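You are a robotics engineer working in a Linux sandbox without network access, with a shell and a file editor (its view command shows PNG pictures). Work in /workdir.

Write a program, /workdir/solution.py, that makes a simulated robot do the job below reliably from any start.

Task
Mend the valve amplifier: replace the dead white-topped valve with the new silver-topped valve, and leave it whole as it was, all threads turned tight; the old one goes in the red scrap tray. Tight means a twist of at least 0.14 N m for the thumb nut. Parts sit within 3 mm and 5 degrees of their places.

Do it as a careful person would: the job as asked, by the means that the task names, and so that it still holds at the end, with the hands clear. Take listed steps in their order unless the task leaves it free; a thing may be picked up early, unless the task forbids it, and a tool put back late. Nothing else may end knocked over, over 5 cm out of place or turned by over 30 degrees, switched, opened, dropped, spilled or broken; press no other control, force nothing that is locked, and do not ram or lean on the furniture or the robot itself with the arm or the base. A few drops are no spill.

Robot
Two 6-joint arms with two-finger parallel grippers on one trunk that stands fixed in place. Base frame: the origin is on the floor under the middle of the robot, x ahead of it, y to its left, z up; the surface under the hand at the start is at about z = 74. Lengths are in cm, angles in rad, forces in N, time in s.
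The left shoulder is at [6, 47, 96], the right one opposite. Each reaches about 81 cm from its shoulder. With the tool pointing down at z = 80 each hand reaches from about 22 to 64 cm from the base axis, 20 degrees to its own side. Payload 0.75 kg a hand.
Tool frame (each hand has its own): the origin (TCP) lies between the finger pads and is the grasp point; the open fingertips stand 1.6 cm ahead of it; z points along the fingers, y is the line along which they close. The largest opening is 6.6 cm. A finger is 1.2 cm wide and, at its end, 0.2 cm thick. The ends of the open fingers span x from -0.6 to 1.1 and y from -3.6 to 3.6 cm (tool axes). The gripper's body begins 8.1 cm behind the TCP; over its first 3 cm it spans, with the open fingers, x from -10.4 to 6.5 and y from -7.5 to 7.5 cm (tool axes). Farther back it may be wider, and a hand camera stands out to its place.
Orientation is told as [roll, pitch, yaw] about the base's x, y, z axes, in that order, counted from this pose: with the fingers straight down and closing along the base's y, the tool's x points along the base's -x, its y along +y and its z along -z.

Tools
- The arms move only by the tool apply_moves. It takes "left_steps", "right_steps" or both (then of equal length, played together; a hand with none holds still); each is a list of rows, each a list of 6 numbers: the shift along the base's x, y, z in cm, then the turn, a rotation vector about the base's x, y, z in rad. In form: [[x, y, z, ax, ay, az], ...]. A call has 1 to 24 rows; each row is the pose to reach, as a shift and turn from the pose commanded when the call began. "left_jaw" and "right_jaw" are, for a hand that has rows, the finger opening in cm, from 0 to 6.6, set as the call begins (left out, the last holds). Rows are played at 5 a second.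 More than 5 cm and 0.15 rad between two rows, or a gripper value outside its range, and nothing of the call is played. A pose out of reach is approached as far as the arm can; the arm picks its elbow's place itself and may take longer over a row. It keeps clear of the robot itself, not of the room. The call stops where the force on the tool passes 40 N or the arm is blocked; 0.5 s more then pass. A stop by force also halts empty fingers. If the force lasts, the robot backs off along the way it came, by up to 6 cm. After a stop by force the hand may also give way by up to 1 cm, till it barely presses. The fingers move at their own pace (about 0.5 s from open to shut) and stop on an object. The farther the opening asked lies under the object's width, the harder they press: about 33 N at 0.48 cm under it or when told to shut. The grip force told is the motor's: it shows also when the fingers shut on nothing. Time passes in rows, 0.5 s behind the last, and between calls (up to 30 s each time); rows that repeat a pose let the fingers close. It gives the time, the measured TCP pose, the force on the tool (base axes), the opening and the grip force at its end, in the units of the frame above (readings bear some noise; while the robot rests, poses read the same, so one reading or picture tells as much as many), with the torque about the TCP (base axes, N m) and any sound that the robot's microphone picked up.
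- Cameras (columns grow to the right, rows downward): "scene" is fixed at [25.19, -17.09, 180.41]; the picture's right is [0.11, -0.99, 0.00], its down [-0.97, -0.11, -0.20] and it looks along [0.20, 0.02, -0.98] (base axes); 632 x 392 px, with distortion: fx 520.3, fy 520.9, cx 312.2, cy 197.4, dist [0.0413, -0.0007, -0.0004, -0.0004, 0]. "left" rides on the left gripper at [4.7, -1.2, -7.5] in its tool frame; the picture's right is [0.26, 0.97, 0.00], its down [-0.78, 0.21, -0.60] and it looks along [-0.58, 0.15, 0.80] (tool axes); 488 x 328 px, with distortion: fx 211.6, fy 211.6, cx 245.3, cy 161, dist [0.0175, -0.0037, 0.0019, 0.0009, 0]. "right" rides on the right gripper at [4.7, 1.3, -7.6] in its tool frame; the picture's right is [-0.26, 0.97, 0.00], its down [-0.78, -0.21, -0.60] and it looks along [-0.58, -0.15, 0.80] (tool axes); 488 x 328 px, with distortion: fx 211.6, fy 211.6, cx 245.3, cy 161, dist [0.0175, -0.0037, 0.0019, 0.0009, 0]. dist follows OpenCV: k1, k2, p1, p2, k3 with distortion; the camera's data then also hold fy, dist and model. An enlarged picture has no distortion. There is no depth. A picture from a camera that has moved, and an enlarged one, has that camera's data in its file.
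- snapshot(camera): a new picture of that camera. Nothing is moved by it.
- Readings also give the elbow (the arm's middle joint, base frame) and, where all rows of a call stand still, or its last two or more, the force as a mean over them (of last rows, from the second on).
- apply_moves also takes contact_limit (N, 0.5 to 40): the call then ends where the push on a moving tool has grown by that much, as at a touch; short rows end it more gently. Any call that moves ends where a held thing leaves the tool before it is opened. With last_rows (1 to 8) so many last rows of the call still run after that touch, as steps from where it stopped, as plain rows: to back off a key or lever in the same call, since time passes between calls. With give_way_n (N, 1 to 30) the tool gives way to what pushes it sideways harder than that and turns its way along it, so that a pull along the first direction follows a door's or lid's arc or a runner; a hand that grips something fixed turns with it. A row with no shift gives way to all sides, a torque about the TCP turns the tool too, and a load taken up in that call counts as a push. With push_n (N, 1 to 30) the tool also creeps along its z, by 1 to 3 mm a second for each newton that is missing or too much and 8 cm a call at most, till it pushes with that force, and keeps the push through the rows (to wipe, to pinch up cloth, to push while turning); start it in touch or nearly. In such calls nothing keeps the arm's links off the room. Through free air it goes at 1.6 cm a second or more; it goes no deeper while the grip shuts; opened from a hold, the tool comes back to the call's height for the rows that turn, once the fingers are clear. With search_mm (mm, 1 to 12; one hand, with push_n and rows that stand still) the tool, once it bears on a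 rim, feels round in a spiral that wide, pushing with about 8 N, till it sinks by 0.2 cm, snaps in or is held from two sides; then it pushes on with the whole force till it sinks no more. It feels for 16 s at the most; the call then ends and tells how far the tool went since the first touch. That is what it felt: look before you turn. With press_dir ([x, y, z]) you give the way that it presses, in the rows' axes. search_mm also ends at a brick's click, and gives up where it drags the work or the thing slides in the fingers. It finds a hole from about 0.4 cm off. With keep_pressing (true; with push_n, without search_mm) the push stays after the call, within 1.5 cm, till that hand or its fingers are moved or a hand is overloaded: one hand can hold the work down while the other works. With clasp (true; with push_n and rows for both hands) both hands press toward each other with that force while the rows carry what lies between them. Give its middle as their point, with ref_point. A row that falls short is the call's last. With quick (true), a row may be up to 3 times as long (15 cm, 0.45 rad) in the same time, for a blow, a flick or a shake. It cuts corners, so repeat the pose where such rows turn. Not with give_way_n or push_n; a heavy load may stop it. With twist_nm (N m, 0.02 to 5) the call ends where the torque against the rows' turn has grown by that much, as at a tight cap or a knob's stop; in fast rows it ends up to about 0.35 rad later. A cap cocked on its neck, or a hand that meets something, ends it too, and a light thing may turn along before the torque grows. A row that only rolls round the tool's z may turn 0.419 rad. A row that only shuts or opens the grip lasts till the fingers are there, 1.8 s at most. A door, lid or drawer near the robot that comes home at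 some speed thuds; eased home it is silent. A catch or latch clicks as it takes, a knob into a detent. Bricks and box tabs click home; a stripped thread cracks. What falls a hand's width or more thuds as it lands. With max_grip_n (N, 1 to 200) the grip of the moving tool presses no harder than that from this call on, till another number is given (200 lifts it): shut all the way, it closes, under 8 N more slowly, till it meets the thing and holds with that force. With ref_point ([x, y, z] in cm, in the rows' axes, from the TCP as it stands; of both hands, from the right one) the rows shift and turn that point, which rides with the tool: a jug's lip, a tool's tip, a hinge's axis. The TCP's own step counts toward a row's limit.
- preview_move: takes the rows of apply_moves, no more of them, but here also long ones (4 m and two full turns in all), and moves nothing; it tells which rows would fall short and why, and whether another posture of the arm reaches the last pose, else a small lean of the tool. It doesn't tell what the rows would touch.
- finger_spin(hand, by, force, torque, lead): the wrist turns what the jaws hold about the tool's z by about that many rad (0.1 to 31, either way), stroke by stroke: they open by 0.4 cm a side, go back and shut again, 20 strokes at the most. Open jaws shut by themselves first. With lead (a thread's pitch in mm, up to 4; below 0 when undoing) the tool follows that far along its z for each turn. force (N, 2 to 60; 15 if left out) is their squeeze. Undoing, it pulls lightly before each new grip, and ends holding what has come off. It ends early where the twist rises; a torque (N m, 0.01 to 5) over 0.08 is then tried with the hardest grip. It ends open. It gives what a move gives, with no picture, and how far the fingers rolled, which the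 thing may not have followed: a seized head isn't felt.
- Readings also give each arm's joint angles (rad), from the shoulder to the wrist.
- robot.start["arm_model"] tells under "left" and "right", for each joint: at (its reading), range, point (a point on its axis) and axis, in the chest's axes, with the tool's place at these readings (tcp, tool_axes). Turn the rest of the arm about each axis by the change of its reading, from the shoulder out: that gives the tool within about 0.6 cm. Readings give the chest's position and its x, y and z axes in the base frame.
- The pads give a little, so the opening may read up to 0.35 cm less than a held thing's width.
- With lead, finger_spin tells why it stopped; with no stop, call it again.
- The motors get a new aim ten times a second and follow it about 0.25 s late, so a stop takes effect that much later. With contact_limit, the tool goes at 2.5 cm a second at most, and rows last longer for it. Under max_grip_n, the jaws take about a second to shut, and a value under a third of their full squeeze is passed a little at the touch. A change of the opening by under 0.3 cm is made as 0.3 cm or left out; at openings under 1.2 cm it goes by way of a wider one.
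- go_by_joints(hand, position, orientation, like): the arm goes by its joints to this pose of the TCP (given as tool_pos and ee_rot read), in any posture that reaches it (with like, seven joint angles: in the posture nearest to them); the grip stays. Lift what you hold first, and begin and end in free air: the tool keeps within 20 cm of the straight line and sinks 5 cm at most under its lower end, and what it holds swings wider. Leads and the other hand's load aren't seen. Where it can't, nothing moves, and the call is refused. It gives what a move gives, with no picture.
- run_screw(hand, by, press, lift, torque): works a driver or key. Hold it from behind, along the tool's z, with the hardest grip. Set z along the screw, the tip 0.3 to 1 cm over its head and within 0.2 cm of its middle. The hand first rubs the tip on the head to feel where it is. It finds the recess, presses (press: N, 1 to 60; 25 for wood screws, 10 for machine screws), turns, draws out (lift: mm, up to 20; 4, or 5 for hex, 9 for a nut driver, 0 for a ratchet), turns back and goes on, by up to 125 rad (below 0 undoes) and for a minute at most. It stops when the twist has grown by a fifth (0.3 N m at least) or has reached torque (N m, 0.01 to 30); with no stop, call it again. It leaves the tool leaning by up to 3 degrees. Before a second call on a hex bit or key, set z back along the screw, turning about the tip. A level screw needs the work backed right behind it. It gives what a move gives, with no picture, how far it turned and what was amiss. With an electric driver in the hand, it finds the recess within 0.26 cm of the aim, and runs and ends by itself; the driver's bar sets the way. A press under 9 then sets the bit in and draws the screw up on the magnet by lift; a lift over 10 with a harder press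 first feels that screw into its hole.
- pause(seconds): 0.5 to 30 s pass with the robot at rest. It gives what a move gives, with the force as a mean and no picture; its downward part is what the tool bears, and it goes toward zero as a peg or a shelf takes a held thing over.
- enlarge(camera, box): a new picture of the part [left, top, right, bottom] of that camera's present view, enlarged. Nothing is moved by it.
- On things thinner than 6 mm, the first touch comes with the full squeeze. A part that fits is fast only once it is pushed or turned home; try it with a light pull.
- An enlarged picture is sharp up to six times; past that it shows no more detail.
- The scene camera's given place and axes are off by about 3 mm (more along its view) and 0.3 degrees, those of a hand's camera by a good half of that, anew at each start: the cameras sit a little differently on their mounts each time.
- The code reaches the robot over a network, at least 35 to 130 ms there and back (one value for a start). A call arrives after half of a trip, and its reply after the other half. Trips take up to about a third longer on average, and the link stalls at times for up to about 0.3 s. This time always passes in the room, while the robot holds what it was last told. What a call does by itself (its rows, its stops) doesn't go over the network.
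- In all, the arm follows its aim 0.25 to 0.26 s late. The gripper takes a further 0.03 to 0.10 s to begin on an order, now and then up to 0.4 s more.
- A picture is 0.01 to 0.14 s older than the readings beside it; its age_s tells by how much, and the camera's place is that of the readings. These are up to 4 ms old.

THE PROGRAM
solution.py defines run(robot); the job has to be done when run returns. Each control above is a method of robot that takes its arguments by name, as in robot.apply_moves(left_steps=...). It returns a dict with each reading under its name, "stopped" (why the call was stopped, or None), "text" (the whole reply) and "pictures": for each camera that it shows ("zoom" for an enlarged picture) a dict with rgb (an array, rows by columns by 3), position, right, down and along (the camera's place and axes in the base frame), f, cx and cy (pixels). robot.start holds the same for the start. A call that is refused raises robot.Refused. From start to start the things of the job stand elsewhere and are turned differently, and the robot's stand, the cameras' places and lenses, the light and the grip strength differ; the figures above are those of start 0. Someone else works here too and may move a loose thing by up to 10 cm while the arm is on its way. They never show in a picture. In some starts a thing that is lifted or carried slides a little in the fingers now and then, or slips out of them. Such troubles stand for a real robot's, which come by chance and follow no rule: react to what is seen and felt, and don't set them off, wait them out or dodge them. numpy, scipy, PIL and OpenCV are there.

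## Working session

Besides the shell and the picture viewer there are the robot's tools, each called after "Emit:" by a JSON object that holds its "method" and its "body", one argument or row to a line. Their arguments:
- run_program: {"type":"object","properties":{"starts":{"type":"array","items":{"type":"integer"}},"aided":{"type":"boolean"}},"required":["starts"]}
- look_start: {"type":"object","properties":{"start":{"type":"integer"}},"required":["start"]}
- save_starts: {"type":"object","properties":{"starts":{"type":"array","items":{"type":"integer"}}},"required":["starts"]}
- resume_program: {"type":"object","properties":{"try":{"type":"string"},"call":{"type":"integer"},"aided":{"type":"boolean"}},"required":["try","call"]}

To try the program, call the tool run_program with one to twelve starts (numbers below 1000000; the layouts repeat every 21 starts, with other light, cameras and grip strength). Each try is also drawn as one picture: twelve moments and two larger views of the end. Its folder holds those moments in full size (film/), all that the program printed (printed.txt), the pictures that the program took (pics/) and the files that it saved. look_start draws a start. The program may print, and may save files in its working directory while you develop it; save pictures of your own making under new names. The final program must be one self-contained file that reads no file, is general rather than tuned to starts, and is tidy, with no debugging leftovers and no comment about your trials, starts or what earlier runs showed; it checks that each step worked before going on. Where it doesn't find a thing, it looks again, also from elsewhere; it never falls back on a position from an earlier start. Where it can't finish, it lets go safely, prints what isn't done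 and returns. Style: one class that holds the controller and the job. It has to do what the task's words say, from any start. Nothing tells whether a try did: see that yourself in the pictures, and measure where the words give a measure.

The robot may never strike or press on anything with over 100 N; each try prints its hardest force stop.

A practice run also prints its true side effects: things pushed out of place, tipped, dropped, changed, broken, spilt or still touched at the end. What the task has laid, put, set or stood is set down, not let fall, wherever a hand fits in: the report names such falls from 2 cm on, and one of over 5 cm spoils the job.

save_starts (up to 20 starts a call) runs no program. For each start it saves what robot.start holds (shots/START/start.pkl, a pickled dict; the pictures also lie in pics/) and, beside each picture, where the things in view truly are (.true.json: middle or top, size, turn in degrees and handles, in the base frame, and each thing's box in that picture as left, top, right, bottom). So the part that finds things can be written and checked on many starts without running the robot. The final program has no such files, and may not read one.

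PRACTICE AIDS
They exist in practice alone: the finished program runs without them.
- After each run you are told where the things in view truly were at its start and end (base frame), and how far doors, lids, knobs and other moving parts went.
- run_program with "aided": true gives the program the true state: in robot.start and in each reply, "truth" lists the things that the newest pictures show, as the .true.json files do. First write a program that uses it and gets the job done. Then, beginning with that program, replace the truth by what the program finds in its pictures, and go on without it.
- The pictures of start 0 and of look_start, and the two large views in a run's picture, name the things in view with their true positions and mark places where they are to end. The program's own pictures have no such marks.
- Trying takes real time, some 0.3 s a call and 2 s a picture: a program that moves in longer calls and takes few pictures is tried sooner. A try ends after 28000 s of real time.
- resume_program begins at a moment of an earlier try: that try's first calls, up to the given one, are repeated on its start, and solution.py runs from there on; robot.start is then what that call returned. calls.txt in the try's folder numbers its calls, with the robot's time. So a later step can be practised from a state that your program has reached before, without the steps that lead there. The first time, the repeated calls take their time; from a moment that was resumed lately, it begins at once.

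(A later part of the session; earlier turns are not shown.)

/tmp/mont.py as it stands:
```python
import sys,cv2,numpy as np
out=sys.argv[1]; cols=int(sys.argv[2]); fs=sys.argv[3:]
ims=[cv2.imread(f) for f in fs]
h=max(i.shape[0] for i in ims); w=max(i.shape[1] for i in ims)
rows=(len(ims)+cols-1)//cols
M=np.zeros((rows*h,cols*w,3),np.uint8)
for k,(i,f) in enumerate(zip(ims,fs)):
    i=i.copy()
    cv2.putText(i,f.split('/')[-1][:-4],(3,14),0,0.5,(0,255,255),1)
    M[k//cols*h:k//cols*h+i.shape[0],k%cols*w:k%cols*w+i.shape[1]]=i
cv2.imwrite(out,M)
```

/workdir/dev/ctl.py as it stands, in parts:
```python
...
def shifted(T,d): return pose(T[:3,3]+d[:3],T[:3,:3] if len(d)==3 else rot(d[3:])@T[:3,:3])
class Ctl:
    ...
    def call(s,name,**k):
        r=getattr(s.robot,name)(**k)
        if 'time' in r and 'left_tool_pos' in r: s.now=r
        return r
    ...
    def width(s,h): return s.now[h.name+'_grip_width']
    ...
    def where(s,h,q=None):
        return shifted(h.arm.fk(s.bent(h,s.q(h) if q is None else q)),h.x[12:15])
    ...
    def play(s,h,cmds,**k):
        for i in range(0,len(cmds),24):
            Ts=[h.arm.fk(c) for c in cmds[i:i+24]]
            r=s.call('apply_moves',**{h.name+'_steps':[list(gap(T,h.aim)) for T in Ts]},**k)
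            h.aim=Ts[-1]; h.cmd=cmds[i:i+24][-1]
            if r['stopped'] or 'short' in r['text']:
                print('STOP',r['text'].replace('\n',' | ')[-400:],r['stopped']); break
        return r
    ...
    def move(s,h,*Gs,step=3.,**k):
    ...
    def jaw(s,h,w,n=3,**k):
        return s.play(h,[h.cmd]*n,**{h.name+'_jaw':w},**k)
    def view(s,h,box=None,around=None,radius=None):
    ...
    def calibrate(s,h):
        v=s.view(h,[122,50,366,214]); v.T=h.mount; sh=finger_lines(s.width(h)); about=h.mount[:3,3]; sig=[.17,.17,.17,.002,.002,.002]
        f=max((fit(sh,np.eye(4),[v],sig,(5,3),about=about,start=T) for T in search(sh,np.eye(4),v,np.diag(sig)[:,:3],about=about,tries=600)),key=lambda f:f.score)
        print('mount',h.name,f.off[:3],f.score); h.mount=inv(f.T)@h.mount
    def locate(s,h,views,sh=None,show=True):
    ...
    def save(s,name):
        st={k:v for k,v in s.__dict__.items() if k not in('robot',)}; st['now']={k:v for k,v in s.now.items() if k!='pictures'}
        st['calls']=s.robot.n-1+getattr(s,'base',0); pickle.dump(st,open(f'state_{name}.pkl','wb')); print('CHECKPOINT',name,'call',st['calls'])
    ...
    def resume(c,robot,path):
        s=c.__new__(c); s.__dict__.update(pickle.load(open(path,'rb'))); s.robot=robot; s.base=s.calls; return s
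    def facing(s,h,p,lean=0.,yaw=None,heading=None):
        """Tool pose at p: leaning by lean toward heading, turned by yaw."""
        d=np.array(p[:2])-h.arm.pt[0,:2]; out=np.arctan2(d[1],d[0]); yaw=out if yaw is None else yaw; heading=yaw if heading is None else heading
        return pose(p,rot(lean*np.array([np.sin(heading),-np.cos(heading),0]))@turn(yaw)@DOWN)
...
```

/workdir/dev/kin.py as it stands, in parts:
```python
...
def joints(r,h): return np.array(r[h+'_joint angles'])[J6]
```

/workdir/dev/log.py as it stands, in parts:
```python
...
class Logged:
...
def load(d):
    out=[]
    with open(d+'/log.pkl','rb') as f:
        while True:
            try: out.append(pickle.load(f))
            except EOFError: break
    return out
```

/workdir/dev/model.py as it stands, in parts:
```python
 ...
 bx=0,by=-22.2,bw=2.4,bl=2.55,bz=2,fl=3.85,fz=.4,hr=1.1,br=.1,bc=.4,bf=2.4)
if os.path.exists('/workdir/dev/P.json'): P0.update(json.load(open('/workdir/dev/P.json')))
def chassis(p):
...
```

```bash
cd /workdir/runs/013_start13; grep -v "^{'name\|^\[{" printed.txt | cut -c1-200; python3 /tmp/mont.py /tmp/m.png 3 v035.png v036.png v037.png v038.png v039.png v044.png v045.png v047.png v048.png v049.png v051.png v052.png
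```

```text
  v34 locate 0.84 n193 far 1.2 [0.   0.02 0.03] [-0.18 -0.13 -0.48] resid [-0. -0. -0.]
at 261.1 [ 45.49 -20.57  87.19] [-3.7, -2.2, 1.5] 3.19 0.0 None []
grip 262.4 [ 45.64 -20.6   87.1 ] [-1.4, -0.4, 1.5] 1.37 32.0 None []
down 263.2 [ 45.64 -20.6   87.1 ] [1.7, 1.2, -0.5] 1.37 32.4 None []
down 264.0 [ 45.61 -20.58  87.19] [-0.4, 0.6, -4.4] 1.37 31.9 None []
down 264.8 [ 45.55 -20.61  87.13] [-1.2, 0.9, -5.7] 1.37 31.9 None ['heard: pop']
down 265.6 [ 45.59 -20.59  87.33] [1.6, 1.9, -5.3] 1.37 32.3 None []
down 266.4 [ 45.55 -20.61  87.41] [3.4, 2.3, -9.5] 1.37 31.6 None []
down 267.2 [ 45.58 -20.59  87.52] [3.7, 2.9, -9.8] 1.37 32.3 None []
down 267.9 [ 45.58 -20.6   87.61] [6.4, 4.7, -8.1] 1.37 31.9 None []
down 268.7 [ 45.58 -20.58  87.77] [4.8, 3.2, -10.4] 1.37 31.9 None []
down 269.5 [ 45.53 -20.6   87.8 ] [10.3, 7.4, -12.1] 1.37 31.7 None []
  v37 locate 0.88 n177 far 1.0 [0.   0.07 0.05] [ 0.14 -0.06  0.14] resid [-0.  0.  0.]
down 275.1 [ 37.26 -18.35  77.72] [-13.5, -9.0, 29.2] 1.37 32.5 None []
STOP , 0.0, 1.833, 0.007, 0.724, -0.754] | right_elbow: [21.0, -33.3, 118.9] | right hand out of reach, approached as far as the arm can: row 1 (row 1: the arm can't take that pose from this posture; 
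  v40 locate 0.82 n175 far 0.9 [-0.01 -0.08  0.08] [ 0.07  0.18 -0.24] resid [-0. -0.  0.]
at 283.5 [45.71 -9.55 87.29] [-6.8, -6.8, 0.8] 3.17 0.0 None []
grip 284.8 [45.73 -9.53 87.19] [-10.9, -10.3, 0.7] 1.39 31.4 None []
down 285.8 [45.75 -9.57 87.28] [-10.9, -10.7, -0.9] 1.39 31.6 None []
down 286.6 [45.74 -9.53 87.4 ] [-10.3, -10.0, -2.2] 1.39 31.9 None []
down 287.4 [45.73 -9.53 87.63] [-12.1, -11.4, -1.9] 1.39 31.5 None []
down 288.2 [45.77 -9.49 87.69] [-8.6, -8.5, -1.7] 1.39 31.9 None []
down 289.0 [45.76 -9.51 87.78] [-6.3, -6.5, -2.0] 1.39 31.3 None []
down 289.7 [45.74 -9.53 87.89] [-7.2, -6.8, -1.7] 1.39 32.1 None []
down 290.5 [45.75 -9.52 88.04] [-4.2, -4.0, -2.7] 1.39 31.5 None []
down 291.3 [45.81 -9.46 88.3 ] [-4.5, -3.8, -3.0] 1.39 31.9 None []
down 292.1 [45.82 -9.46 88.64] [-3.5, -3.1, -3.4] 1.39 31.4 None []
  v43 locate 0.75 n159 far 0.7 [ 0.01  0.04 -0.04] [0.01 0.18 0.17] resid [ 0.  0. -0.]
down 298.1 [ 36.87 -24.08  76.3 ] [-0.9, 1.1, 4.4] 1.39 31.8 None []
down 298.9 [ 36.9  -24.05  76.04] [1.0, 1.1, 4.4] 1.39 32.1 None []
down 299.7 [ 36.92 -24.04  75.97] [-2.2, -0.7, 12.5] 1.39 31.9 None []
CHECKPOINT g call 232
  v46 locate 0.77 n257 far 0.5 [0.05 0.   0.04] [ 0.28 -0.2   0.04] resid [-0. -0.  0.]
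  v49 locate 0.76 n237 far 0.6 [-0.07  0.   -0.01] [-0.14  0.01 -0.08] resid [-0.  0. -0.]
at 310.3 [ 45.63 -15.13  85.88] [-7.5, -6.2, 1.1] 5.18 0.0 None []
grip 311.5 [ 45.64 -15.07  85.78] [-4.9, -4.0, 1.8] 3.46 32.7 None []
down 312.4 [ 45.67 -15.    85.9 ] [-8.8, -6.7, -0.6] 3.46 31.8 None []
down 313.2 [ 45.69 -15.06  86.03] [-7.4, -6.1, -1.0] 3.46 31.1 None []
down 314.0 [ 45.68 -15.06  86.17] [-6.4, -4.6, -1.8] 3.46 32.2 None []
down 314.7 [ 45.69 -15.05  86.28] [-4.1, -3.0, -2.9] 3.46 32.1 None []
down 315.5 [ 45.61 -15.12  86.35] [-2.0, -1.5, -4.2] 3.46 32.5 None []
down 316.3 [ 45.62 -15.11  86.41] [0.9, 0.5, -5.7] 3.46 31.8 None []
  v52 locate 0.72 n228 far 0.6 [0.01 0.03 0.03] [ 0.06 -0.11 -0.17] resid [ 0. -0.  0.]
CHECKPOINT h call 250
```

View /tmp/m.png

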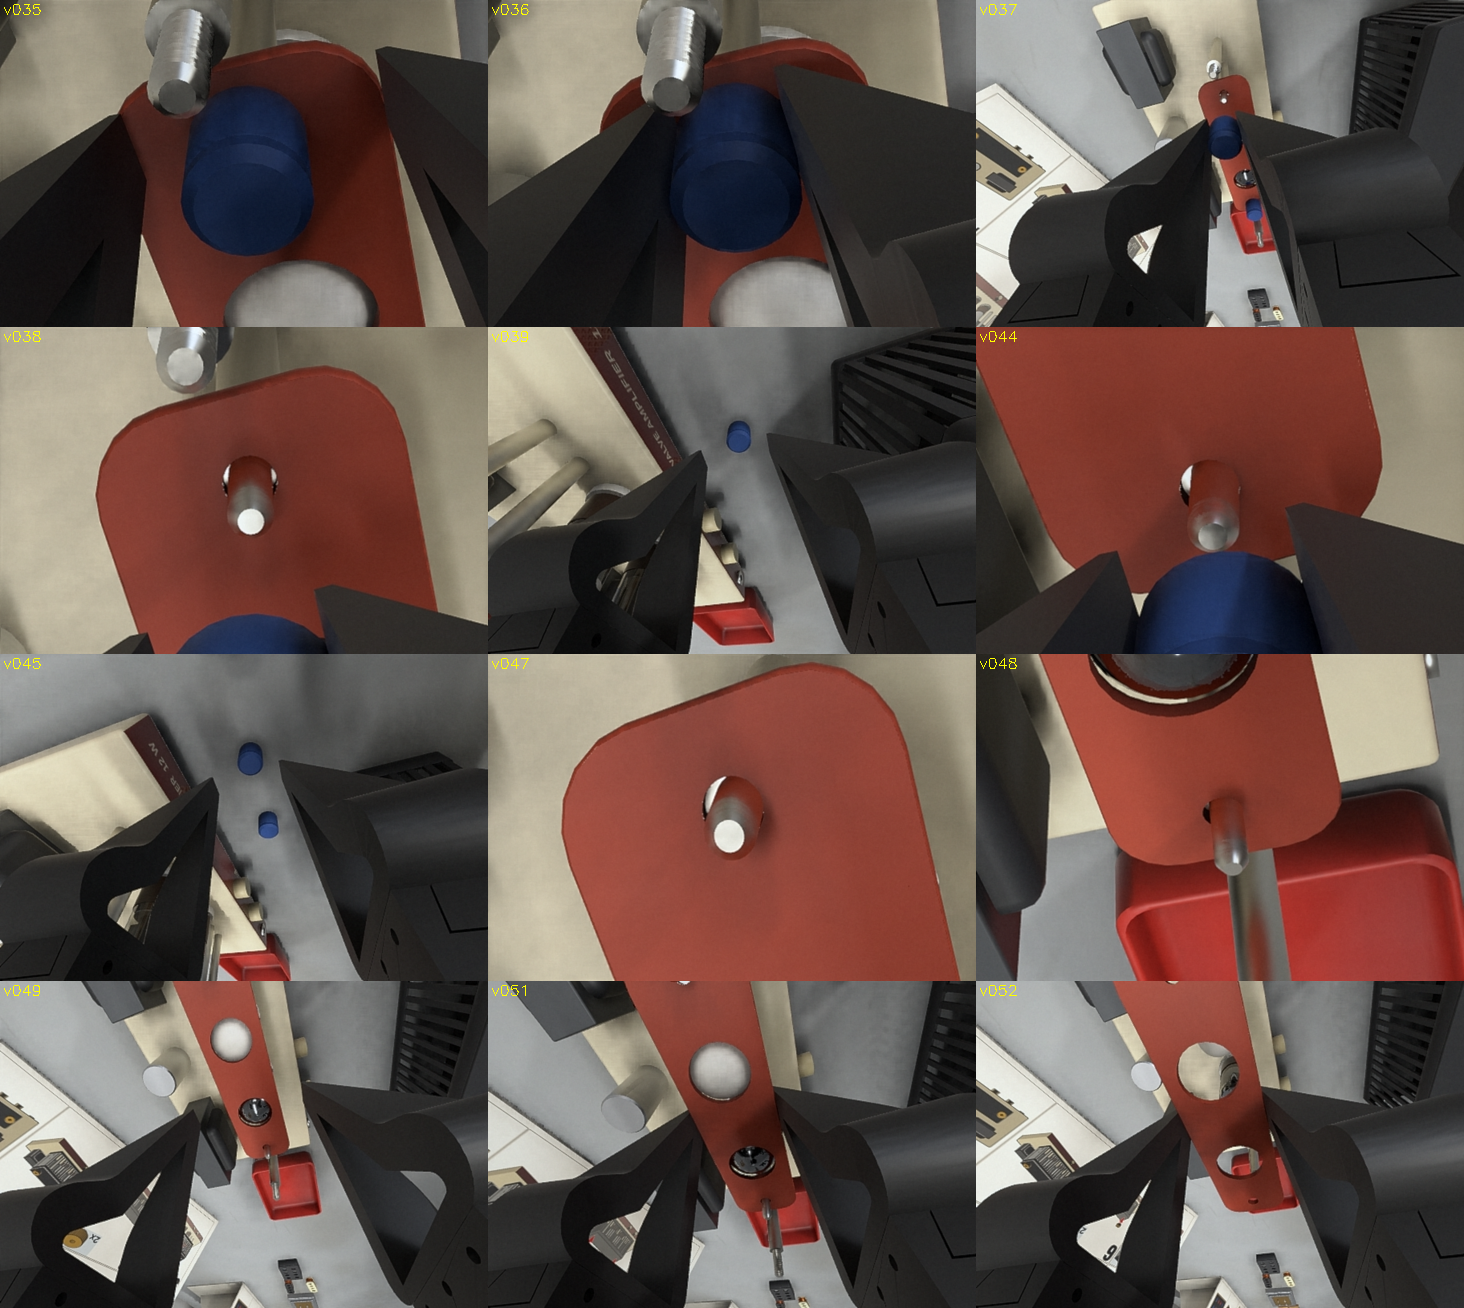

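```bash
cd /workdir/runs/013_start13; grep STOP printed.txt; python3 - <<'EOF'
import sys; sys.path.insert(0,'/workdir/dev')
from ctl import *; from log import load
L=load('.')
for n,name,k,r in L:
    if name=='apply_moves' and 17<n<26: print(n,len(k['right_steps']),np.array(k['right_steps'][-1]),r['right_tool_pos'],r['right_contact_force'],r['right_torque'],r['right_joint angles'],r['text'].split('\n')[-1][:100] if 'reach' in r['text'] else '')
EOF
cd /workdir; cat > solution.py <<'EOF'
import sys; sys.path.insert(0,'/workdir/dev')
from ctl import *; from log import Logged
def run(robot):
    t0=time.time()
    s=Ctl.resume(Logged(robot),'/workdir/runs/013_start13/state_h.pkl'); h=s.R
    def rep(t): print(t,s.now['time'],s.where(h)[:3,3],s.now['right_contact_force'],s.width(h),s.now['right_gripper_force'],s.now['stopped'],[l for l in s.now['text'].split('\n') if 'sound' in l or 'hear' in l])
    def down(d=.25,n=6,F=9):
        for i in range(n):
            s.play(h,[h.arm.ik(shifted(h.aim,[0,0,-d]),h.cmd)]); rep('down')
            if d>0 and s.now['right_contact_force'][2]>F: break
    A=s.amp[:3,3]; Y=np.pi/2
    F=lambda p,lean=0:s.facing(h,np.array(p,float),yaw=Y,lean=lean)
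    P=np.array([28.7,-11.7,83.8])
    s.move(h,F(P+[0,0,8]),F(P+[0,0,2])); down(n=8); s.jaw(h,5,2); s.move(h,F(P+[0,0,8])); s.view(h)
    V=A+[0,-2.4,0]
    s.move(h,F(V+[0,0,18]),right_jaw=4.6); s.locate(h,[s.view(h)]); s.view(h,around=V+[0,0,9],radius=4)
    s.save('i')
    s.move(h,F(V+[0,0,9.5]),step=1); rep('at'); s.view(h)
    s.jaw(h,0,2); rep('grip'); s.view(h)
    down(-.35,12)
    s.move(h,F(V+[0,0,17]),step=1); s.locate(h,[s.view(h)]); s.view(h,around=V+[0,0,4],radius=2)
    s.move(h,F(V+[0,0,23]),step=2); s.locate(h,[s.view(h)]); s.view(h,around=V+[0,0,4],radius=2)
    s.move(h,F(V+[0,2.4,23]),step=2); s.locate(h,[s.view(h)]); s.view(h,around=V+[0,0,4],radius=2)
    s.save('j')
    for t in s.now.get('truth',[]): print(t)
EOF
```

```text
STOP , 0.0, 1.833, 0.007, 0.724, -0.754] | right_elbow: [21.0, -33.3, 118.9] | right hand out of reach, approached as far as the arm can: row 1 (row 1: the arm can't take that pose from this posture; short by 0.0 cm and 0.07 rad) | right joints allow a turn about the tool's z of: [3.84, -2.269] | chest position: [-0.02, 0.0, 96.0] | chest axes: [[1.0, 0.0, 0.0001], [0.0, 1.0, 0.0], [-0.0001, 0.0, 1.0]] None
19 9 [ -8.93   1.56 -17.62  -0.03   0.03  -0.01] [37.17, -18.33, 77.57] [-11.9, -8.4, 25.4] [0.34, -2.46, -0.57] [0.738, 0.532, 0.0, 1.831, 0.014, 0.735, -0.78] 
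20 1 [-0.   -0.   -0.25  0.   -0.   -0.  ] [37.2, -18.28, 77.54] [-13.5, -9.0, 29.2] [0.44, -2.76, -0.67] [0.74, 0.532, 0.0, 1.831, 0.014, 0.728, -0.777] 
21 2 [0. 0. 0. 0. 0. 0.] [37.22, -18.15, 77.58] [2.4, 1.7, 1.5] [-0.15, -0.25, -0.02] [0.744, 0.531, 0.0, 1.833, 0.007, 0.724, -0.754] chest axes: [[1.0, 0.0, 0.0001], [0.0, 1.0, 0.0], [-0.0001, 0.0, 1.0]]
22 2 [ 0.58  0.37  5.25  0.02 -0.02 -0.  ] [37.04, -18.82, 79.98] [5.0, 3.9, -6.2] [0.08, -0.23, 0.08] [0.731, 0.456, 0.0, 1.862, 0.016, 0.754, -0.773] 
24 5 [-0.47 -0.29 13.18  0.    0.    0.01] [36.62, -19.11, 92.84] [-0.3, 1.6, -4.8] [0.05, -0.18, 0.03] [0.731, 0.215, 0.0, 1.74, 0.017, 1.117, -0.778] 
25 5 [ 8.31  9.62 -2.02 -0.02  0.02  0.01] [44.96, -9.51, 91.64] [-9.4, -8.7, -1.7] [0.12, -0.12, -0.01] [0.761, 0.667, 0.0, 1.049, 0.016, 1.368, -0.754] 
```

Emit:
{"method": "resume_program", "body": {
  "try": "013_start13",
  "call": 250,
  "aided": true
}}

```text
start 13: the program ran to its end; ended at 347 s after 33 calls; force stops 0; side effects: amp dead is still touched; picture: runs/014_start13/film.png
truly, at the start (base frame, cm): valve cage middle [45.7, -15.0, 82.6], turned -90.0 degrees; silver-topped valve middle [45.7, -12.6, 81.1], turned -90.0 degrees; silver-topped valve middle [53.4, -35.6, 75.5], turned -55.0 degrees; thumb nut middle [45.7, -7.2, 88.2], turned -90.0 degrees; thumb nut middle [45.7, -22.8, 88.2], turned -90.0 degrees; dead white-topped valve middle [45.7, -17.4, 81.1], turned -90.0 degrees; amp scrap top [46.0, 8.2, 74.4], turned -90.0 degrees; red scrap tray middle [46.0, 8.2, 75.4], turned -90.0 degrees; amplifier chassis middle [48.0, -15.0, 81.3], turned -90.0 degrees
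truly, at the end (base frame, cm): valve retainer middle [28.4, -11.5, 84.0], turned -90.0 degrees; valve cage middle [28.7, -11.7, 78.9], turned -90.0 degrees; silver-topped valve middle [45.6, -12.6, 81.1], turned -90.0 degrees; silver-topped valve middle [53.4, -35.6, 75.5], turned -55.0 degrees; push-on cap middle [37.1, -23.9, 74.8], turned -88.0 degrees; push-on cap middle [37.4, -18.3, 74.8], turned -93.0 degrees; thumb nut middle [36.1, -35.0, 74.7], turned -140.0 degrees; thumb nut middle [36.0, -30.1, 74.7], turned 32.0 degrees; dead white-topped valve middle [45.5, -14.7, 94.7], turned -89.0 degrees; amp scrap top [46.0, 8.2, 74.4], turned -90.0 degrees; amplifier chassis middle [47.8, -15.0, 81.3], turned -90.0 degrees; red scrap tray middle [46.0, 8.2, 75.4], turned -90.0 degrees; amplifier leaflet middle [75.9, -2.2, 87.3], turned -76.0 degrees; pickup cover middle [51.5, 41.5, 74.9], turned -90.0 degrees; cream coil middle [47.5, 54.0, 74.6], turned -86.0 degrees; black coil middle [54.0, 54.0, 74.6], turned -93.0 degrees
71 31.2 None []
down 340.5 [ 45.26 -17.76  85.77] [2.0, 0.9, -6.2] 2.71 32.2 None []
  v58 locate 0.74 n208 far 0.8 [ 0.07 -0.03 -0.01] [ 0.05  0.08 -0.14] resid [ 0. -0. -0.]
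  v60 locate 0.71 n253 far 0.5 [0.01 0.   0.09] [ 0.03 -0.07 -0.13] resid [-0. -0.  0.]
  v62 locate 0.69 n247 far 0.5 [-0.   -0.08 -0.  ] [ 0.01  0.05 -0.09] resid [-0. -0.  0.]
CHECKPOINT j call 283
{'name': 'valve retainer', 'centre': [28.4, -11.5, 84.0], 'size': [13.2, 3.6, 0.3], 'yaw': -90.0, 'tilt': 0, 'foot_top_z': [83.8, 84.1]}
{'name': 'valve cage', 'centre': [28.7, -11.7, 78.9], 'size': [18.0, 5.6, 9.8], 'yaw': -90.0, 'tilt': 0, 'foot_top_z': [74.0, 83.8]}
{'name': 'silver-topped valve', 'centre': [45.6, -12.6, 81.1], 'size': [3.0, 3.0, 8.5], 'yaw': -90.0, 'tilt': 0, 'foot_top_z': [76.8, 85.4]}
{'name': 'silver-topped valve', 'centre': [53.4, -35.6, 75.5], 'size': [3.0, 3.0, 8.5], 'yaw': -55.0, 'tilt': 91, 'foot_top_z': [73.9, 77.1]}
{'name': 'push-on cap', 'centre': [37.1, -23.9, 74.8], 'size': [1.5, 1.5, 1.6], 'yaw': -88.0, 'tilt': 0, 'foot_top_z': [74.0, 75.6]}
{'name': 'push-on cap', 'centre': [37.4, -18.3, 74.8], 'size': [1.5, 1.5, 1.6], 'yaw': -93.0, 'tilt': 0, 'foot_top_z': [74.0, 75.6]}
{'name': 'thumb nut', 'centre': [36.1, -35.0, 74.7], 'size': [2.2, 2.2, 1.4], 'yaw': -140.0, 'tilt': 0, 'foot_top_z': [74.0, 75.4]}
{'name': 'thumb nut', 'centre': [36.0, -30.1, 74.7], 'size': [2.2, 2.2, 1.4], 'yaw': 32.0, 'tilt': 0, 'foot_top_z': [74.0, 75.4]}
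{'name': 'dead white-topped valve', 'centre': [45.4, -14.8, 94.7], 'size': [3.0, 3.0, 8.5], 'yaw': -89.0, 'tilt': 2, 'foot_top_z': [90.3, 99.0]}
{'name': 'amp scrap', 'top': [46.0, 8.2, 74.4], 'size': [12.4, 8.4], 'yaw': -90.0}
{'name': 'amplifier chassis', 'centre': [47.8, -15.0, 81.3], 'size': [26.0, 14.7, 14.6], 'yaw': -90.0, 'tilt': 0, 'foot_top_z': [74.0, 88.6]}
{'name': 'red scrap tray', 'centre': [46.0, 8.2, 75.4], 'size': [13.0, 9.0, 2.8], 'yaw': -90.0, 'tilt': 0, 'foot_top_z': [74.0, 76.8]}
{'name': 'amplifier leaflet', 'centre': [75.9, -2.2, 87.3], 'size': [42.0, 19.3, 26.5], 'yaw': -76.0, 'tilt': 0, 'foot_top_z': [74.0, 100.5]}
{'name': 'pickup cover', 'centre': [51.5, 41.5, 74.9], 'size': [8.9, 4.9, 1.8], 'yaw': -90.0, 'tilt': 0, 'foot_top_z': [74.0, 75.7]}
{'name': 'cream coil', 'centre': [47.5, 54.0, 74.6], 'size': [8.4, 2.2, 1.3], 'yaw': -86.0, 'tilt': 0, 'foot_top_z': [74.0, 75.3]}
{'name': 'black coil', 'centre': [54.0, 54.0, 74.6], 'size': [8.4, 2.2, 1.3], 'yaw': -93.0, 'tilt': 0, 'foot_top_z': [74.0, 75.3]}
```

```bash
cd /workdir/runs/014_start13; grep -v "^{'name\|^\[{" printed.txt | cut -c1-200; python3 /tmp/mont.py /tmp/m.png 3 v053.png v054.png v055.png v057.png v058.png v059.png v060.png v061.png v063.png
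```

```text
down 321.4 [ 28.26 -11.69  85.67] [0.8, -0.2, 15.4] 3.46 32.2 None []
  v54 locate 0.81 n231 far 0.7 [-0.02  0.01 -0.05] [0.03 0.21 0.18] resid [ 0.  0. -0.]
CHECKPOINT i call 258
at 329.2 [ 45.35 -17.6   83.28] [-4.1, -2.6, 2.1] 4.56 0.0 None []
grip 331.0 [ 45.55 -17.54  83.29] [-0.1, -0.4, 3.0] 2.74 31.8 None []
down 331.9 [ 45.52 -17.56  83.29] [-1.0, -2.7, -3.7] 2.74 31.6 None []
down 332.6 [ 45.51 -17.57  83.47] [-1.0, -1.2, -3.5] 2.71 32.0 None ['heard: pop']
down 333.4 [ 45.57 -17.65  83.65] [-1.0, -0.2, -2.9] 2.71 31.7 None []
down 334.2 [ 45.59 -17.63  83.78] [1.8, -0.1, -5.6] 2.71 31.9 None []
down 335.0 [ 45.61 -17.62  83.93] [4.8, 2.0, -6.8] 2.71 31.5 None []
down 335.8 [ 45.53 -17.68  83.96] [5.7, 2.9, -7.6] 2.71 31.9 None []
down 336.6 [ 45.53 -17.68  84.35] [5.5, 3.1, -7.4] 2.71 31.9 None []
down 337.4 [ 45.38 -17.79  84.69] [4.5, 3.2, -5.3] 2.71 32.0 None []
down 338.1 [ 45.16 -17.84  84.78] [1.3, 0.7, -6.2] 2.71 32.0 None []
down 338.9 [ 45.23 -17.78  85.19] [1.9, 1.4, -6.4] 2.71 31.7 None []
down 339.7 [ 45.27 -17.75  85.38] [2.4, 1.8, -6.0] 2.71 31.2 None []
down 340.5 [ 45.26 -17.76  85.77] [2.0, 0.9, -6.2] 2.71 32.2 None []
  v58 locate 0.74 n208 far 0.8 [ 0.07 -0.03 -0.01] [ 0.05  0.08 -0.14] resid [ 0. -0. -0.]
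  v60 locate 0.71 n253 far 0.5 [0.01 0.   0.09] [ 0.03 -0.07 -0.13] resid [-0. -0.  0.]
  v62 locate 0.69 n247 far 0.5 [-0.   -0.08 -0.  ] [ 0.01  0.05 -0.09] resid [-0. -0.  0.]
CHECKPOINT j call 283
```

View /tmp/m.png

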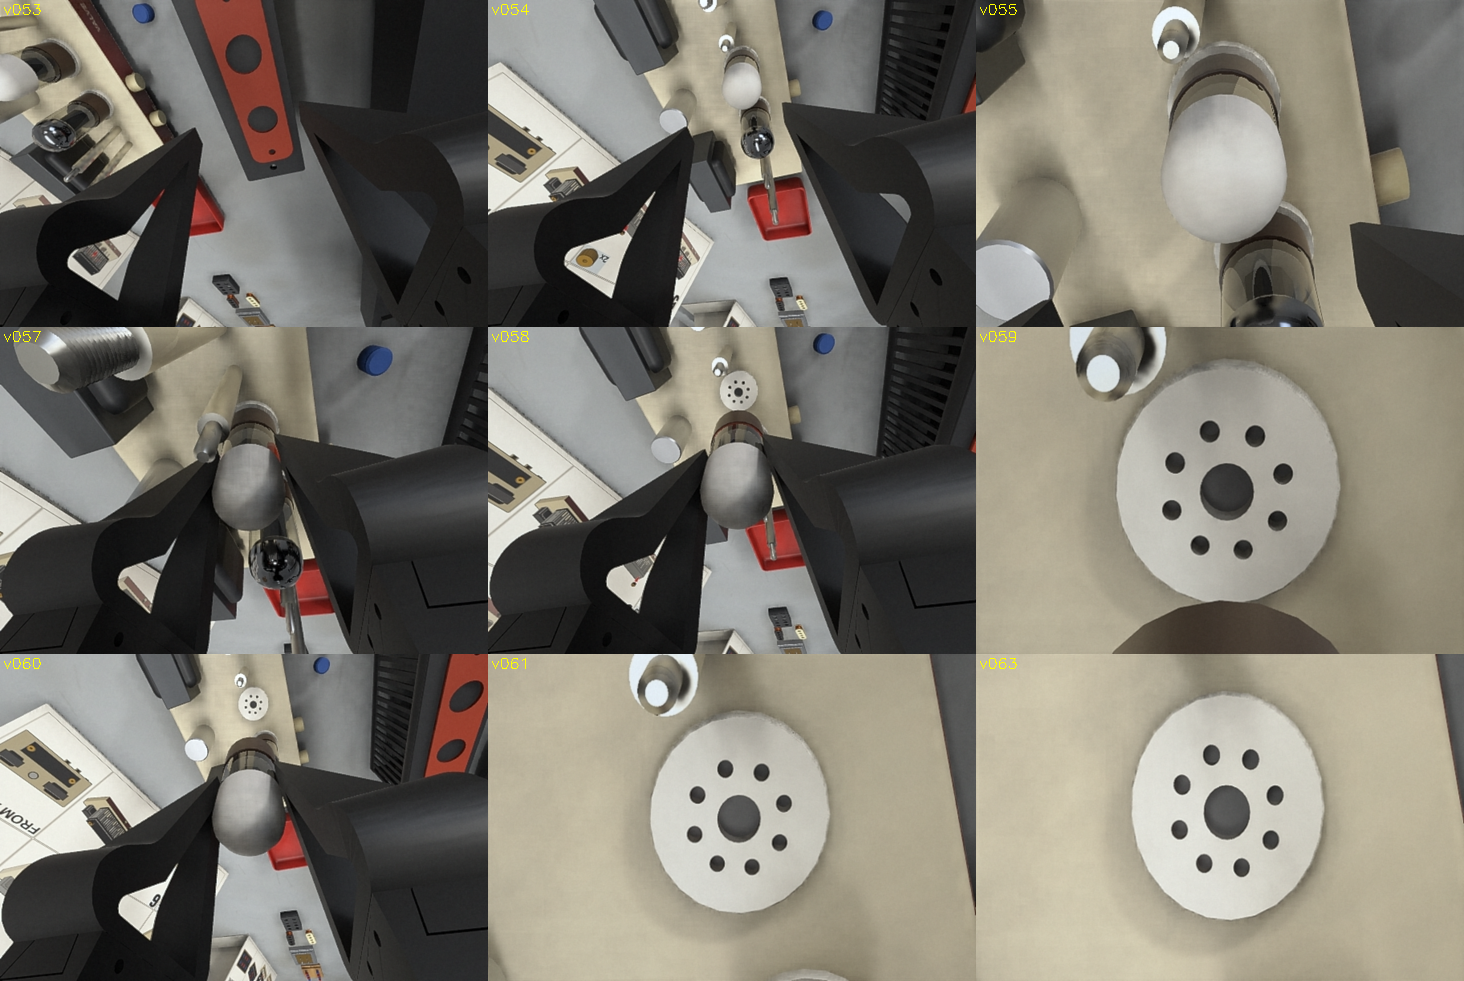

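```bash
cd /workdir; head -5 runs/009_start13/calls.txt; cat > solution.py <<'EOF'
import sys; sys.path.insert(0,'/workdir/dev')
from ctl import *; from log import Logged
def run(robot):
    t0=time.time()
    s=Ctl.resume(Logged(robot),'/workdir/runs/014_start13/state_j.pkl'); h=s.R; L=s.L
    def rep(t): print(t,s.now['time'],s.where(h)[:3,3],s.now['right_contact_force'],s.now['right_torque'],s.width(h),s.now['stopped'],[l for l in s.now['text'].split('\n')[9:] if not l.startswith(('right_','left_','chest','right joints'))])
    def down(d=.25,n=6,F=9):
        for i in range(n):
            s.play(h,[h.arm.ik(shifted(h.aim,[0,0,-d]),h.cmd)]); rep('down')
            if d>0 and s.now['right_contact_force'][2]>F: break
    def truth(r):
        for t in r.get('truth',[]):
            if 'dead' in t['name']: print('   ',t)
    A=s.amp[:3,3]; Y=np.pi/2
    F=lambda p,y=0:s.facing(h,np.array(p,float),yaw=Y+y)
    V=A+[0,-2.4,0]
    s.calibrate(L)
    s.move(L,s.facing(L,[30,12,97],yaw=-1.0,lean=.6),s.facing(L,[37,-1,87],yaw=-1.1,lean=1.2),step=4)
    s.locate(L,[s.view(L)])
    s.move(h,F(V+[0,0,23]),F(V+[0,0,14]),step=2); s.view(L,around=V+[0,0,8],radius=1)
    s.save('k')
    for y in(0,-22.5,-45,-10):
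        y=np.radians(y)
        s.move(h,F(V+[0,0,13],y)); s.locate(h,[s.view(h)])
        s.move(h,F(V+[0,0,11.2],y),step=.5); rep('hover'); s.view(L,around=V+[0,0,5],radius=1)
        down(.4,9,18); s.view(L,around=V+[0,0,5],radius=1); truth(s.call('enlarge',camera='right',box=[0,0,488,328]))
EOF
```

```text
1 0.8 s go_by_joints
2 1.6 s go_by_joints
3 4.2 s apply_moves
4 6.1 s apply_moves
5 6.1 s enlarge
```

Emit:
{"method": "resume_program", "body": {
  "try": "014_start13",
  "call": 283,
  "aided": true
}}

```text
start 13: the program ran to its end; ended at 390 s after 55 calls; force stops 0; side effects: amp dead is still touched; picture: runs/015_start13/film.png
truly, at the start (base frame, cm): valve cage middle [45.7, -15.0, 82.6], turned -90.0 degrees; silver-topped valve middle [45.7, -12.6, 81.1], turned -90.0 degrees; silver-topped valve middle [53.4, -35.6, 75.5], turned -55.0 degrees; thumb nut middle [45.7, -7.2, 88.2], turned -90.0 degrees; thumb nut middle [45.7, -22.8, 88.2], turned -90.0 degrees; dead white-topped valve middle [45.7, -17.4, 81.1], turned -90.0 degrees; amp scrap top [46.0, 8.2, 74.4], turned -90.0 degrees; red scrap tray middle [46.0, 8.2, 75.4], turned -90.0 degrees; amplifier chassis middle [48.0, -15.0, 81.3], turned -90.0 degrees
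truly, at the end (base frame, cm): valve retainer middle [28.4, -11.5, 84.0], turned -90.0 degrees; valve cage middle [28.7, -11.7, 78.9], turned -90.0 degrees; silver-topped valve middle [45.6, -12.6, 81.1], turned -90.0 degrees; silver-topped valve middle [53.4, -35.6, 75.5], turned -55.0 degrees; push-on cap middle [37.1, -23.9, 74.8], turned -88.0 degrees; push-on cap middle [37.4, -18.3, 74.8], turned -93.0 degrees; thumb nut middle [36.1, -35.0, 74.7], turned -140.0 degrees; thumb nut middle [36.0, -30.1, 74.7], turned 32.0 degrees; dead white-topped valve middle [46.1, -16.9, 82.5], turned -111.0 degrees; amp scrap top [46.0, 8.2, 74.4], turned -90.0 degrees; amplifier chassis middle [47.9, -15.0, 81.3], turned -90.0 degrees; red scrap tray middle [46.0, 8.2, 75.4], turned -90.0 degrees; amplifier leaflet middle [75.9, -2.2, 87.3], turned -76.0 degrees; pickup cover middle [51.5, 41.5, 74.9], turned -90.0 degrees
6.2 [ 45.55 -17.48  84.86] [-7.0, -4.7, 1.5] [-0.19, 0.12, 0.02] 2.71 None []
down 367.0 [ 45.66 -17.4   84.67] [-2.1, -1.9, 5.0] [-0.24, 0.18, 0.02] 2.71 None []
down 367.7 [ 45.82 -17.28  84.68] [-2.0, -1.0, 9.4] [-0.28, 0.24, 0.04] 2.71 None []
down 368.5 [ 45.99 -17.27  84.69] [-1.2, -1.3, 13.0] [-0.34, 0.31, 0.06] 2.71 None []
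down 369.3 [ 46.11 -17.18  84.6 ] [-3.2, -0.9, 18.0] [-0.36, 0.34, 0.04] 2.71 None []
down 370.1 [ 46.14 -16.95  84.62] [-6.9, -3.7, 19.9] [-0.33, 0.31, 0.04] 2.71 None []
    {'name': 'dead white-topped valve', 'centre': [46.2, -16.8, 82.5], 'size': [3.0, 3.0, 8.5], 'yaw': -112.0, 'tilt': 2, 'foot_top_z': [78.1, 86.8]}
  v73 locate 0.58 n171 far 0.8 [ 0.02 -0.09 -0.09] [-0.04  0.24 -0.03] resid [ 0. -0. -0.]
hover 373.9 [ 45.53 -17.45  85.04] [-7.8, -5.8, 0.6] [-0.06, -0.05, 0.02] 2.71 None []
down 374.8 [ 45.54 -17.4   84.8 ] [-5.2, -3.1, 2.0] [-0.17, 0.12, 0.0] 2.71 None []
down 375.6 [ 45.64 -17.32  84.51] [0.8, -0.4, 3.5] [-0.19, 0.15, 0.04] 2.71 None []
down 376.3 [ 45.6  -17.34  84.33] [-0.2, 0.3, 5.6] [-0.26, 0.22, 0.02] 2.71 None []
down 377.1 [ 45.64 -17.43  83.83] [0.0, 0.3, 4.2] [-0.19, 0.23, 0.03] 2.71 None []
down 377.9 [ 45.61 -17.45  83.41] [0.2, 0.3, 4.2] [-0.17, 0.17, -0.02] 2.71 None []
down 378.7 [ 45.63 -17.39  83.32] [-3.7, -2.4, 8.9] [-0.24, 0.36, -0.01] 2.71 None []
down 379.5 [ 45.62 -17.39  83.27] [-5.7, -3.1, 13.8] [-0.32, 0.46, 0.04] 2.71 None []
down 380.3 [ 45.67 -17.36  83.17] [-8.0, -6.1, 18.0] [-0.23, 0.48, 0.07] 2.71 None []
down 381.0 [ 45.71 -17.32  83.17] [-9.4, -6.8, 24.6] [-0.22, 0.52, 0.03] 2.71 None []
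    {'name': 'dead white-topped valve', 'centre': [45.7, -17.2, 81.2], 'size': [3.0, 3.0, 8.5], 'yaw': -135.0, 'tilt': 4, 'foot_top_z': [76.8, 85.6]}
  v76 locate 0.87 n178 far 0.7 [-0.04  0.06  0.02] [ 0.15 -0.28 -0.11] resid [-0. -0.  0.]
hover 385.3 [ 45.47 -17.46  85.17] [-9.1, -5.8, -0.6] [0.09, -0.21, 0.02] 2.66 None []
down 386.1 [ 45.46 -17.46  84.97] [-5.8, -3.8, 1.6] [-0.15, 0.14, 0.02] 2.66 None []
down 387.0 [ 45.59 -17.37  84.64] [-0.6, 0.0, 3.8] [-0.19, 0.12, 0.0] 2.66 None []
down 387.7 [ 45.73 -17.26  84.65] [-0.7, -0.5, 8.5] [-0.27, 0.21, 0.05] 2.66 None []
down 388.5 [ 45.88 -17.15  84.66] [-0.5, -0.3, 13.6] [-0.29, 0.25, 0.02] 2.66 None []
down 389.3 [ 45.95 -17.05  84.57] [-4.1, -2.5, 18.2] [-0.35, 0.38, 0.04] 2.66 None []
    {'name': 'dead white-topped valve', 'centre': [46.1, -16.9, 82.5], 'size': [3.0, 3.0, 8.5], 'yaw': -111.0, 'tilt': 2, 'foot_top_z': [78.1, 86.8]}
```

```bash
cd /workdir/runs/015_start13; cat printed.txt | cut -c1-200 | head -32; python3 /tmp/mont.py /tmp/m.png 3 v065.png v066.png v068.png v069.png v071.png v072.png v074.png v075.png v078.png
```

```text
mount left [ 0.04 -0.36 -0.42] 0.9325899504322873
STOP ontact_force: [-10.1, -8.2, -2.3] | right_torque: [0.11, -0.22, 0.07] | right_grip_width: 2.71 | right_gripper_force: 32.0 | right_joint angles: [0.681, 0.506, 0.0, 1.152, 0.017, 1.424, -0.84] | 
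  v65 locate 0.80 n489 far 0.7 [-0.25 -0.36  0.36] [-0.58  1.08 -0.16] resid [-0. -0.  0.]
CHECKPOINT k call 288
  v67 locate 0.81 n166 far 1.3 [-0.08  0.05 -0.16] [ 0.06 -0.46 -0.16] resid [-0. -0.  0.]
hover 356.5 [ 45.55 -17.53  85.08] [-8.7, -6.8, 0.0] [0.04, -0.19, 0.03] 2.71 None []
down 357.4 [ 45.59 -17.5   84.84] [-2.8, -2.1, 2.1] [-0.17, 0.1, 0.03] 2.71 None []
down 358.2 [ 45.64 -17.47  84.51] [-3.4, -1.4, 2.8] [-0.25, 0.16, 0.02] 2.71 None []
down 359.0 [ 45.78 -17.36  84.52] [-1.1, -0.5, 8.3] [-0.26, 0.2, 0.04] 2.71 None []
down 359.7 [ 45.92 -17.25  84.53] [-1.9, -2.1, 12.1] [-0.27, 0.25, 0.05] 2.71 None []
down 360.5 [ 46.02 -17.18  84.44] [-2.9, -1.9, 16.8] [-0.38, 0.28, 0.01] 2.71 None []
down 361.3 [ 46.13 -17.1   84.45] [-0.8, -1.1, 19.6] [-0.37, 0.33, 0.01] 2.71 None []
    {'name': 'dead white-topped valve', 'centre': [46.2, -16.9, 82.5], 'size': [3.0, 3.0, 8.5], 'yaw': -89.0, 'tilt': 4, 'foot_top_z': [78.1, 86.9]}
  v70 locate 0.84 n223 far 1.3 [0.07 0.07 0.1 ] [-0.25  0.18 -0.08] resid [ 0.  0. -0.]
hover 365.3 [ 45.46 -17.55  85.19] [-6.7, -4.5, 1.6] [-0.2, 0.14, 0.05] 2.71 None []
down 366.2 [ 45.55 -17.48  84.86] [-7.0, -4.7, 1.5] [-0.19, 0.12, 0.02] 2.71 None []
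down 367.0 [ 45.66 -17.4   84.67] [-2.1, -1.9, 5.0] [-0.24, 0.18, 0.02] 2.71 None []
down 367.7 [ 45.82 -17.28  84.68] [-2.0, -1.0, 9.4] [-0.28, 0.24, 0.04] 2.71 None []
down 368.5 [ 45.99 -17.27  84.69] [-1.2, -1.3, 13.0] [-0.34, 0.31, 0.06] 2.71 None []
down 369.3 [ 46.11 -17.18  84.6 ] [-3.2, -0.9, 18.0] [-0.36, 0.34, 0.04] 2.71 None []
down 370.1 [ 46.14 -16.95  84.62] [-6.9, -3.7, 19.9] [-0.33, 0.31, 0.04] 2.71 None []
    {'name': 'dead white-topped valve', 'centre': [46.2, -16.8, 82.5], 'size': [3.0, 3.0, 8.5], 'yaw': -112.0, 'tilt': 2, 'foot_top_z': [78.1, 86.8]}
  v73 locate 0.58 n171 far 0.8 [ 0.02 -0.09 -0.09] [-0.04  0.24 -0.03] resid [ 0. -0. -0.]
hover 373.9 [ 45.53 -17.45  85.04] [-7.8, -5.8, 0.6] [-0.06, -0.05, 0.02] 2.71 None []
down 374.8 [ 45.54 -17.4   84.8 ] [-5.2, -3.1, 2.0] [-0.17, 0.12, 0.0] 2.71 None []
down 375.6 [ 45.64 -17.32  84.51] [0.8, -0.4, 3.5] [-0.19, 0.15, 0.04] 2.71 None []
down 376.3 [ 45.6  -17.34  84.33] [-0.2, 0.3, 5.6] [-0.26, 0.22, 0.02] 2.71 None []
down 377.1 [ 45.64 -17.43  83.83] [0.0, 0.3, 4.2] [-0.19, 0.23, 0.03] 2.71 None []
down 377.9 [ 45.61 -17.45  83.41] [0.2, 0.3, 4.2] [-0.17, 0.17, -0.02] 2.71 None []
down 378.7 [ 45.63 -17.39  83.32] [-3.7, -2.4, 8.9] [-0.24, 0.36, -0.01] 2.71 None []
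down 379.5 [ 45.62 -17.39  83.27] [-5.7, -3.1, 13.8] [-0.32, 0.46, 0.04] 2.71 None []
down 380.3 [ 45.67 -17.36  83.17] [-8.0, -6.1, 18.0] [-0.23, 0.48, 0.07] 2.71 None []
```

View /tmp/m.png

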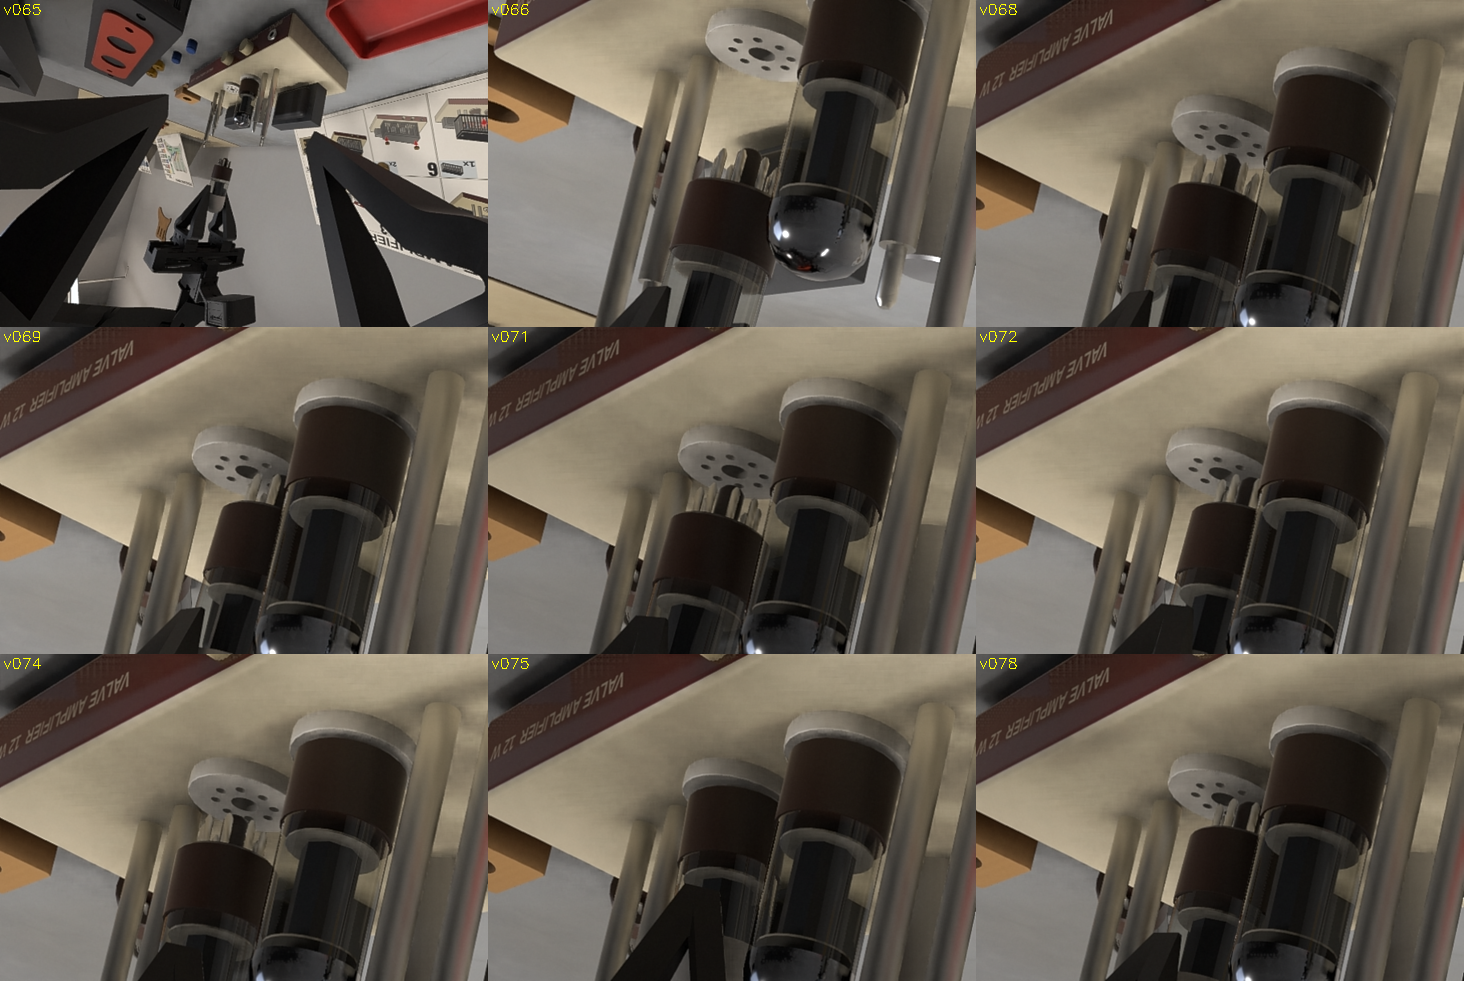

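```bash
cd /workdir; cat > /tmp/stiff.py <<'EOF'
import sys; sys.path.insert(0,'/workdir/dev')
from ctl import *; from log import load
import matplotlib; matplotlib.use('Agg'); import matplotlib.pyplot as plt
D=[]
for run,st in (('010_start13','009_start13/state_a'),('011_start13','010_start13/state_b'),('012_start13','011_start13/state_d'),('013_start13','012_start13/state_e'),('014_start13','013_start13/state_h'),('015_start13','014_start13/state_j')):
    S=pickle.load(open(f'runs/{st}.pkl','rb')); h=S['hands']['right']; aim=h.aim; cmd=h.cmd
    for n,name,k,r in load('runs/'+run):
        if name!='apply_moves' or 'right_steps' not in k: continue
        if r['stopped'] or 'out of reach' in r['text']: break
        for row in k['right_steps']: cmd=h.arm.ik(shifted(aim,np.array(row)),cmd)
        aim=shifted(aim,np.array(k['right_steps'][-1]))
        q=joints(r,'right'); T,J=h.arm.fk(q,True)
        W=np.r_[np.array(r['right_contact_force'])/100,r['right_torque']]
        g=-(J[2]+np.cross(J[3:].T,-8*T[:3,2])[:,2])/np.array([1,50,30,12,12,1e9])
        D.append(np.r_[cmd-q,J.T@W,g,q])
D=np.array(D); np.save('/tmp/D.npy',D)
fig,ax=plt.subplots(2,3,figsize=(15,9))
for j in range(6):
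    a=ax.flat[j]; a.scatter(D[:,6+j],D[:,j]*1000,c=D[:,12+j],s=9); a.set_title(f'joint {j}')
    X=np.c_[D[:,6+j],D[:,12+j],np.ones(len(D))]; c=np.linalg.lstsq(X,D[:,j],rcond=None)[0]; print(j,(c*1000).round(2),(np.std(X@c-D[:,j])*1000).round(2))
plt.savefig('/tmp/p.png',dpi=80)
EOF
python3 /tmp/stiff.py
```

```text
Traceback (most recent call last):
  File "/tmp/stiff.py", line 3, in <module>
    import matplotlib; matplotlib.use('Agg'); import matplotlib.pyplot as plt
    ^^^^^^^^^^^^^^^^^
ModuleNotFoundError: No module named 'matplotlib'
```

View /tmp/p.png

```text
The path /tmp/p.png does not exist. Please provide a valid path.
```

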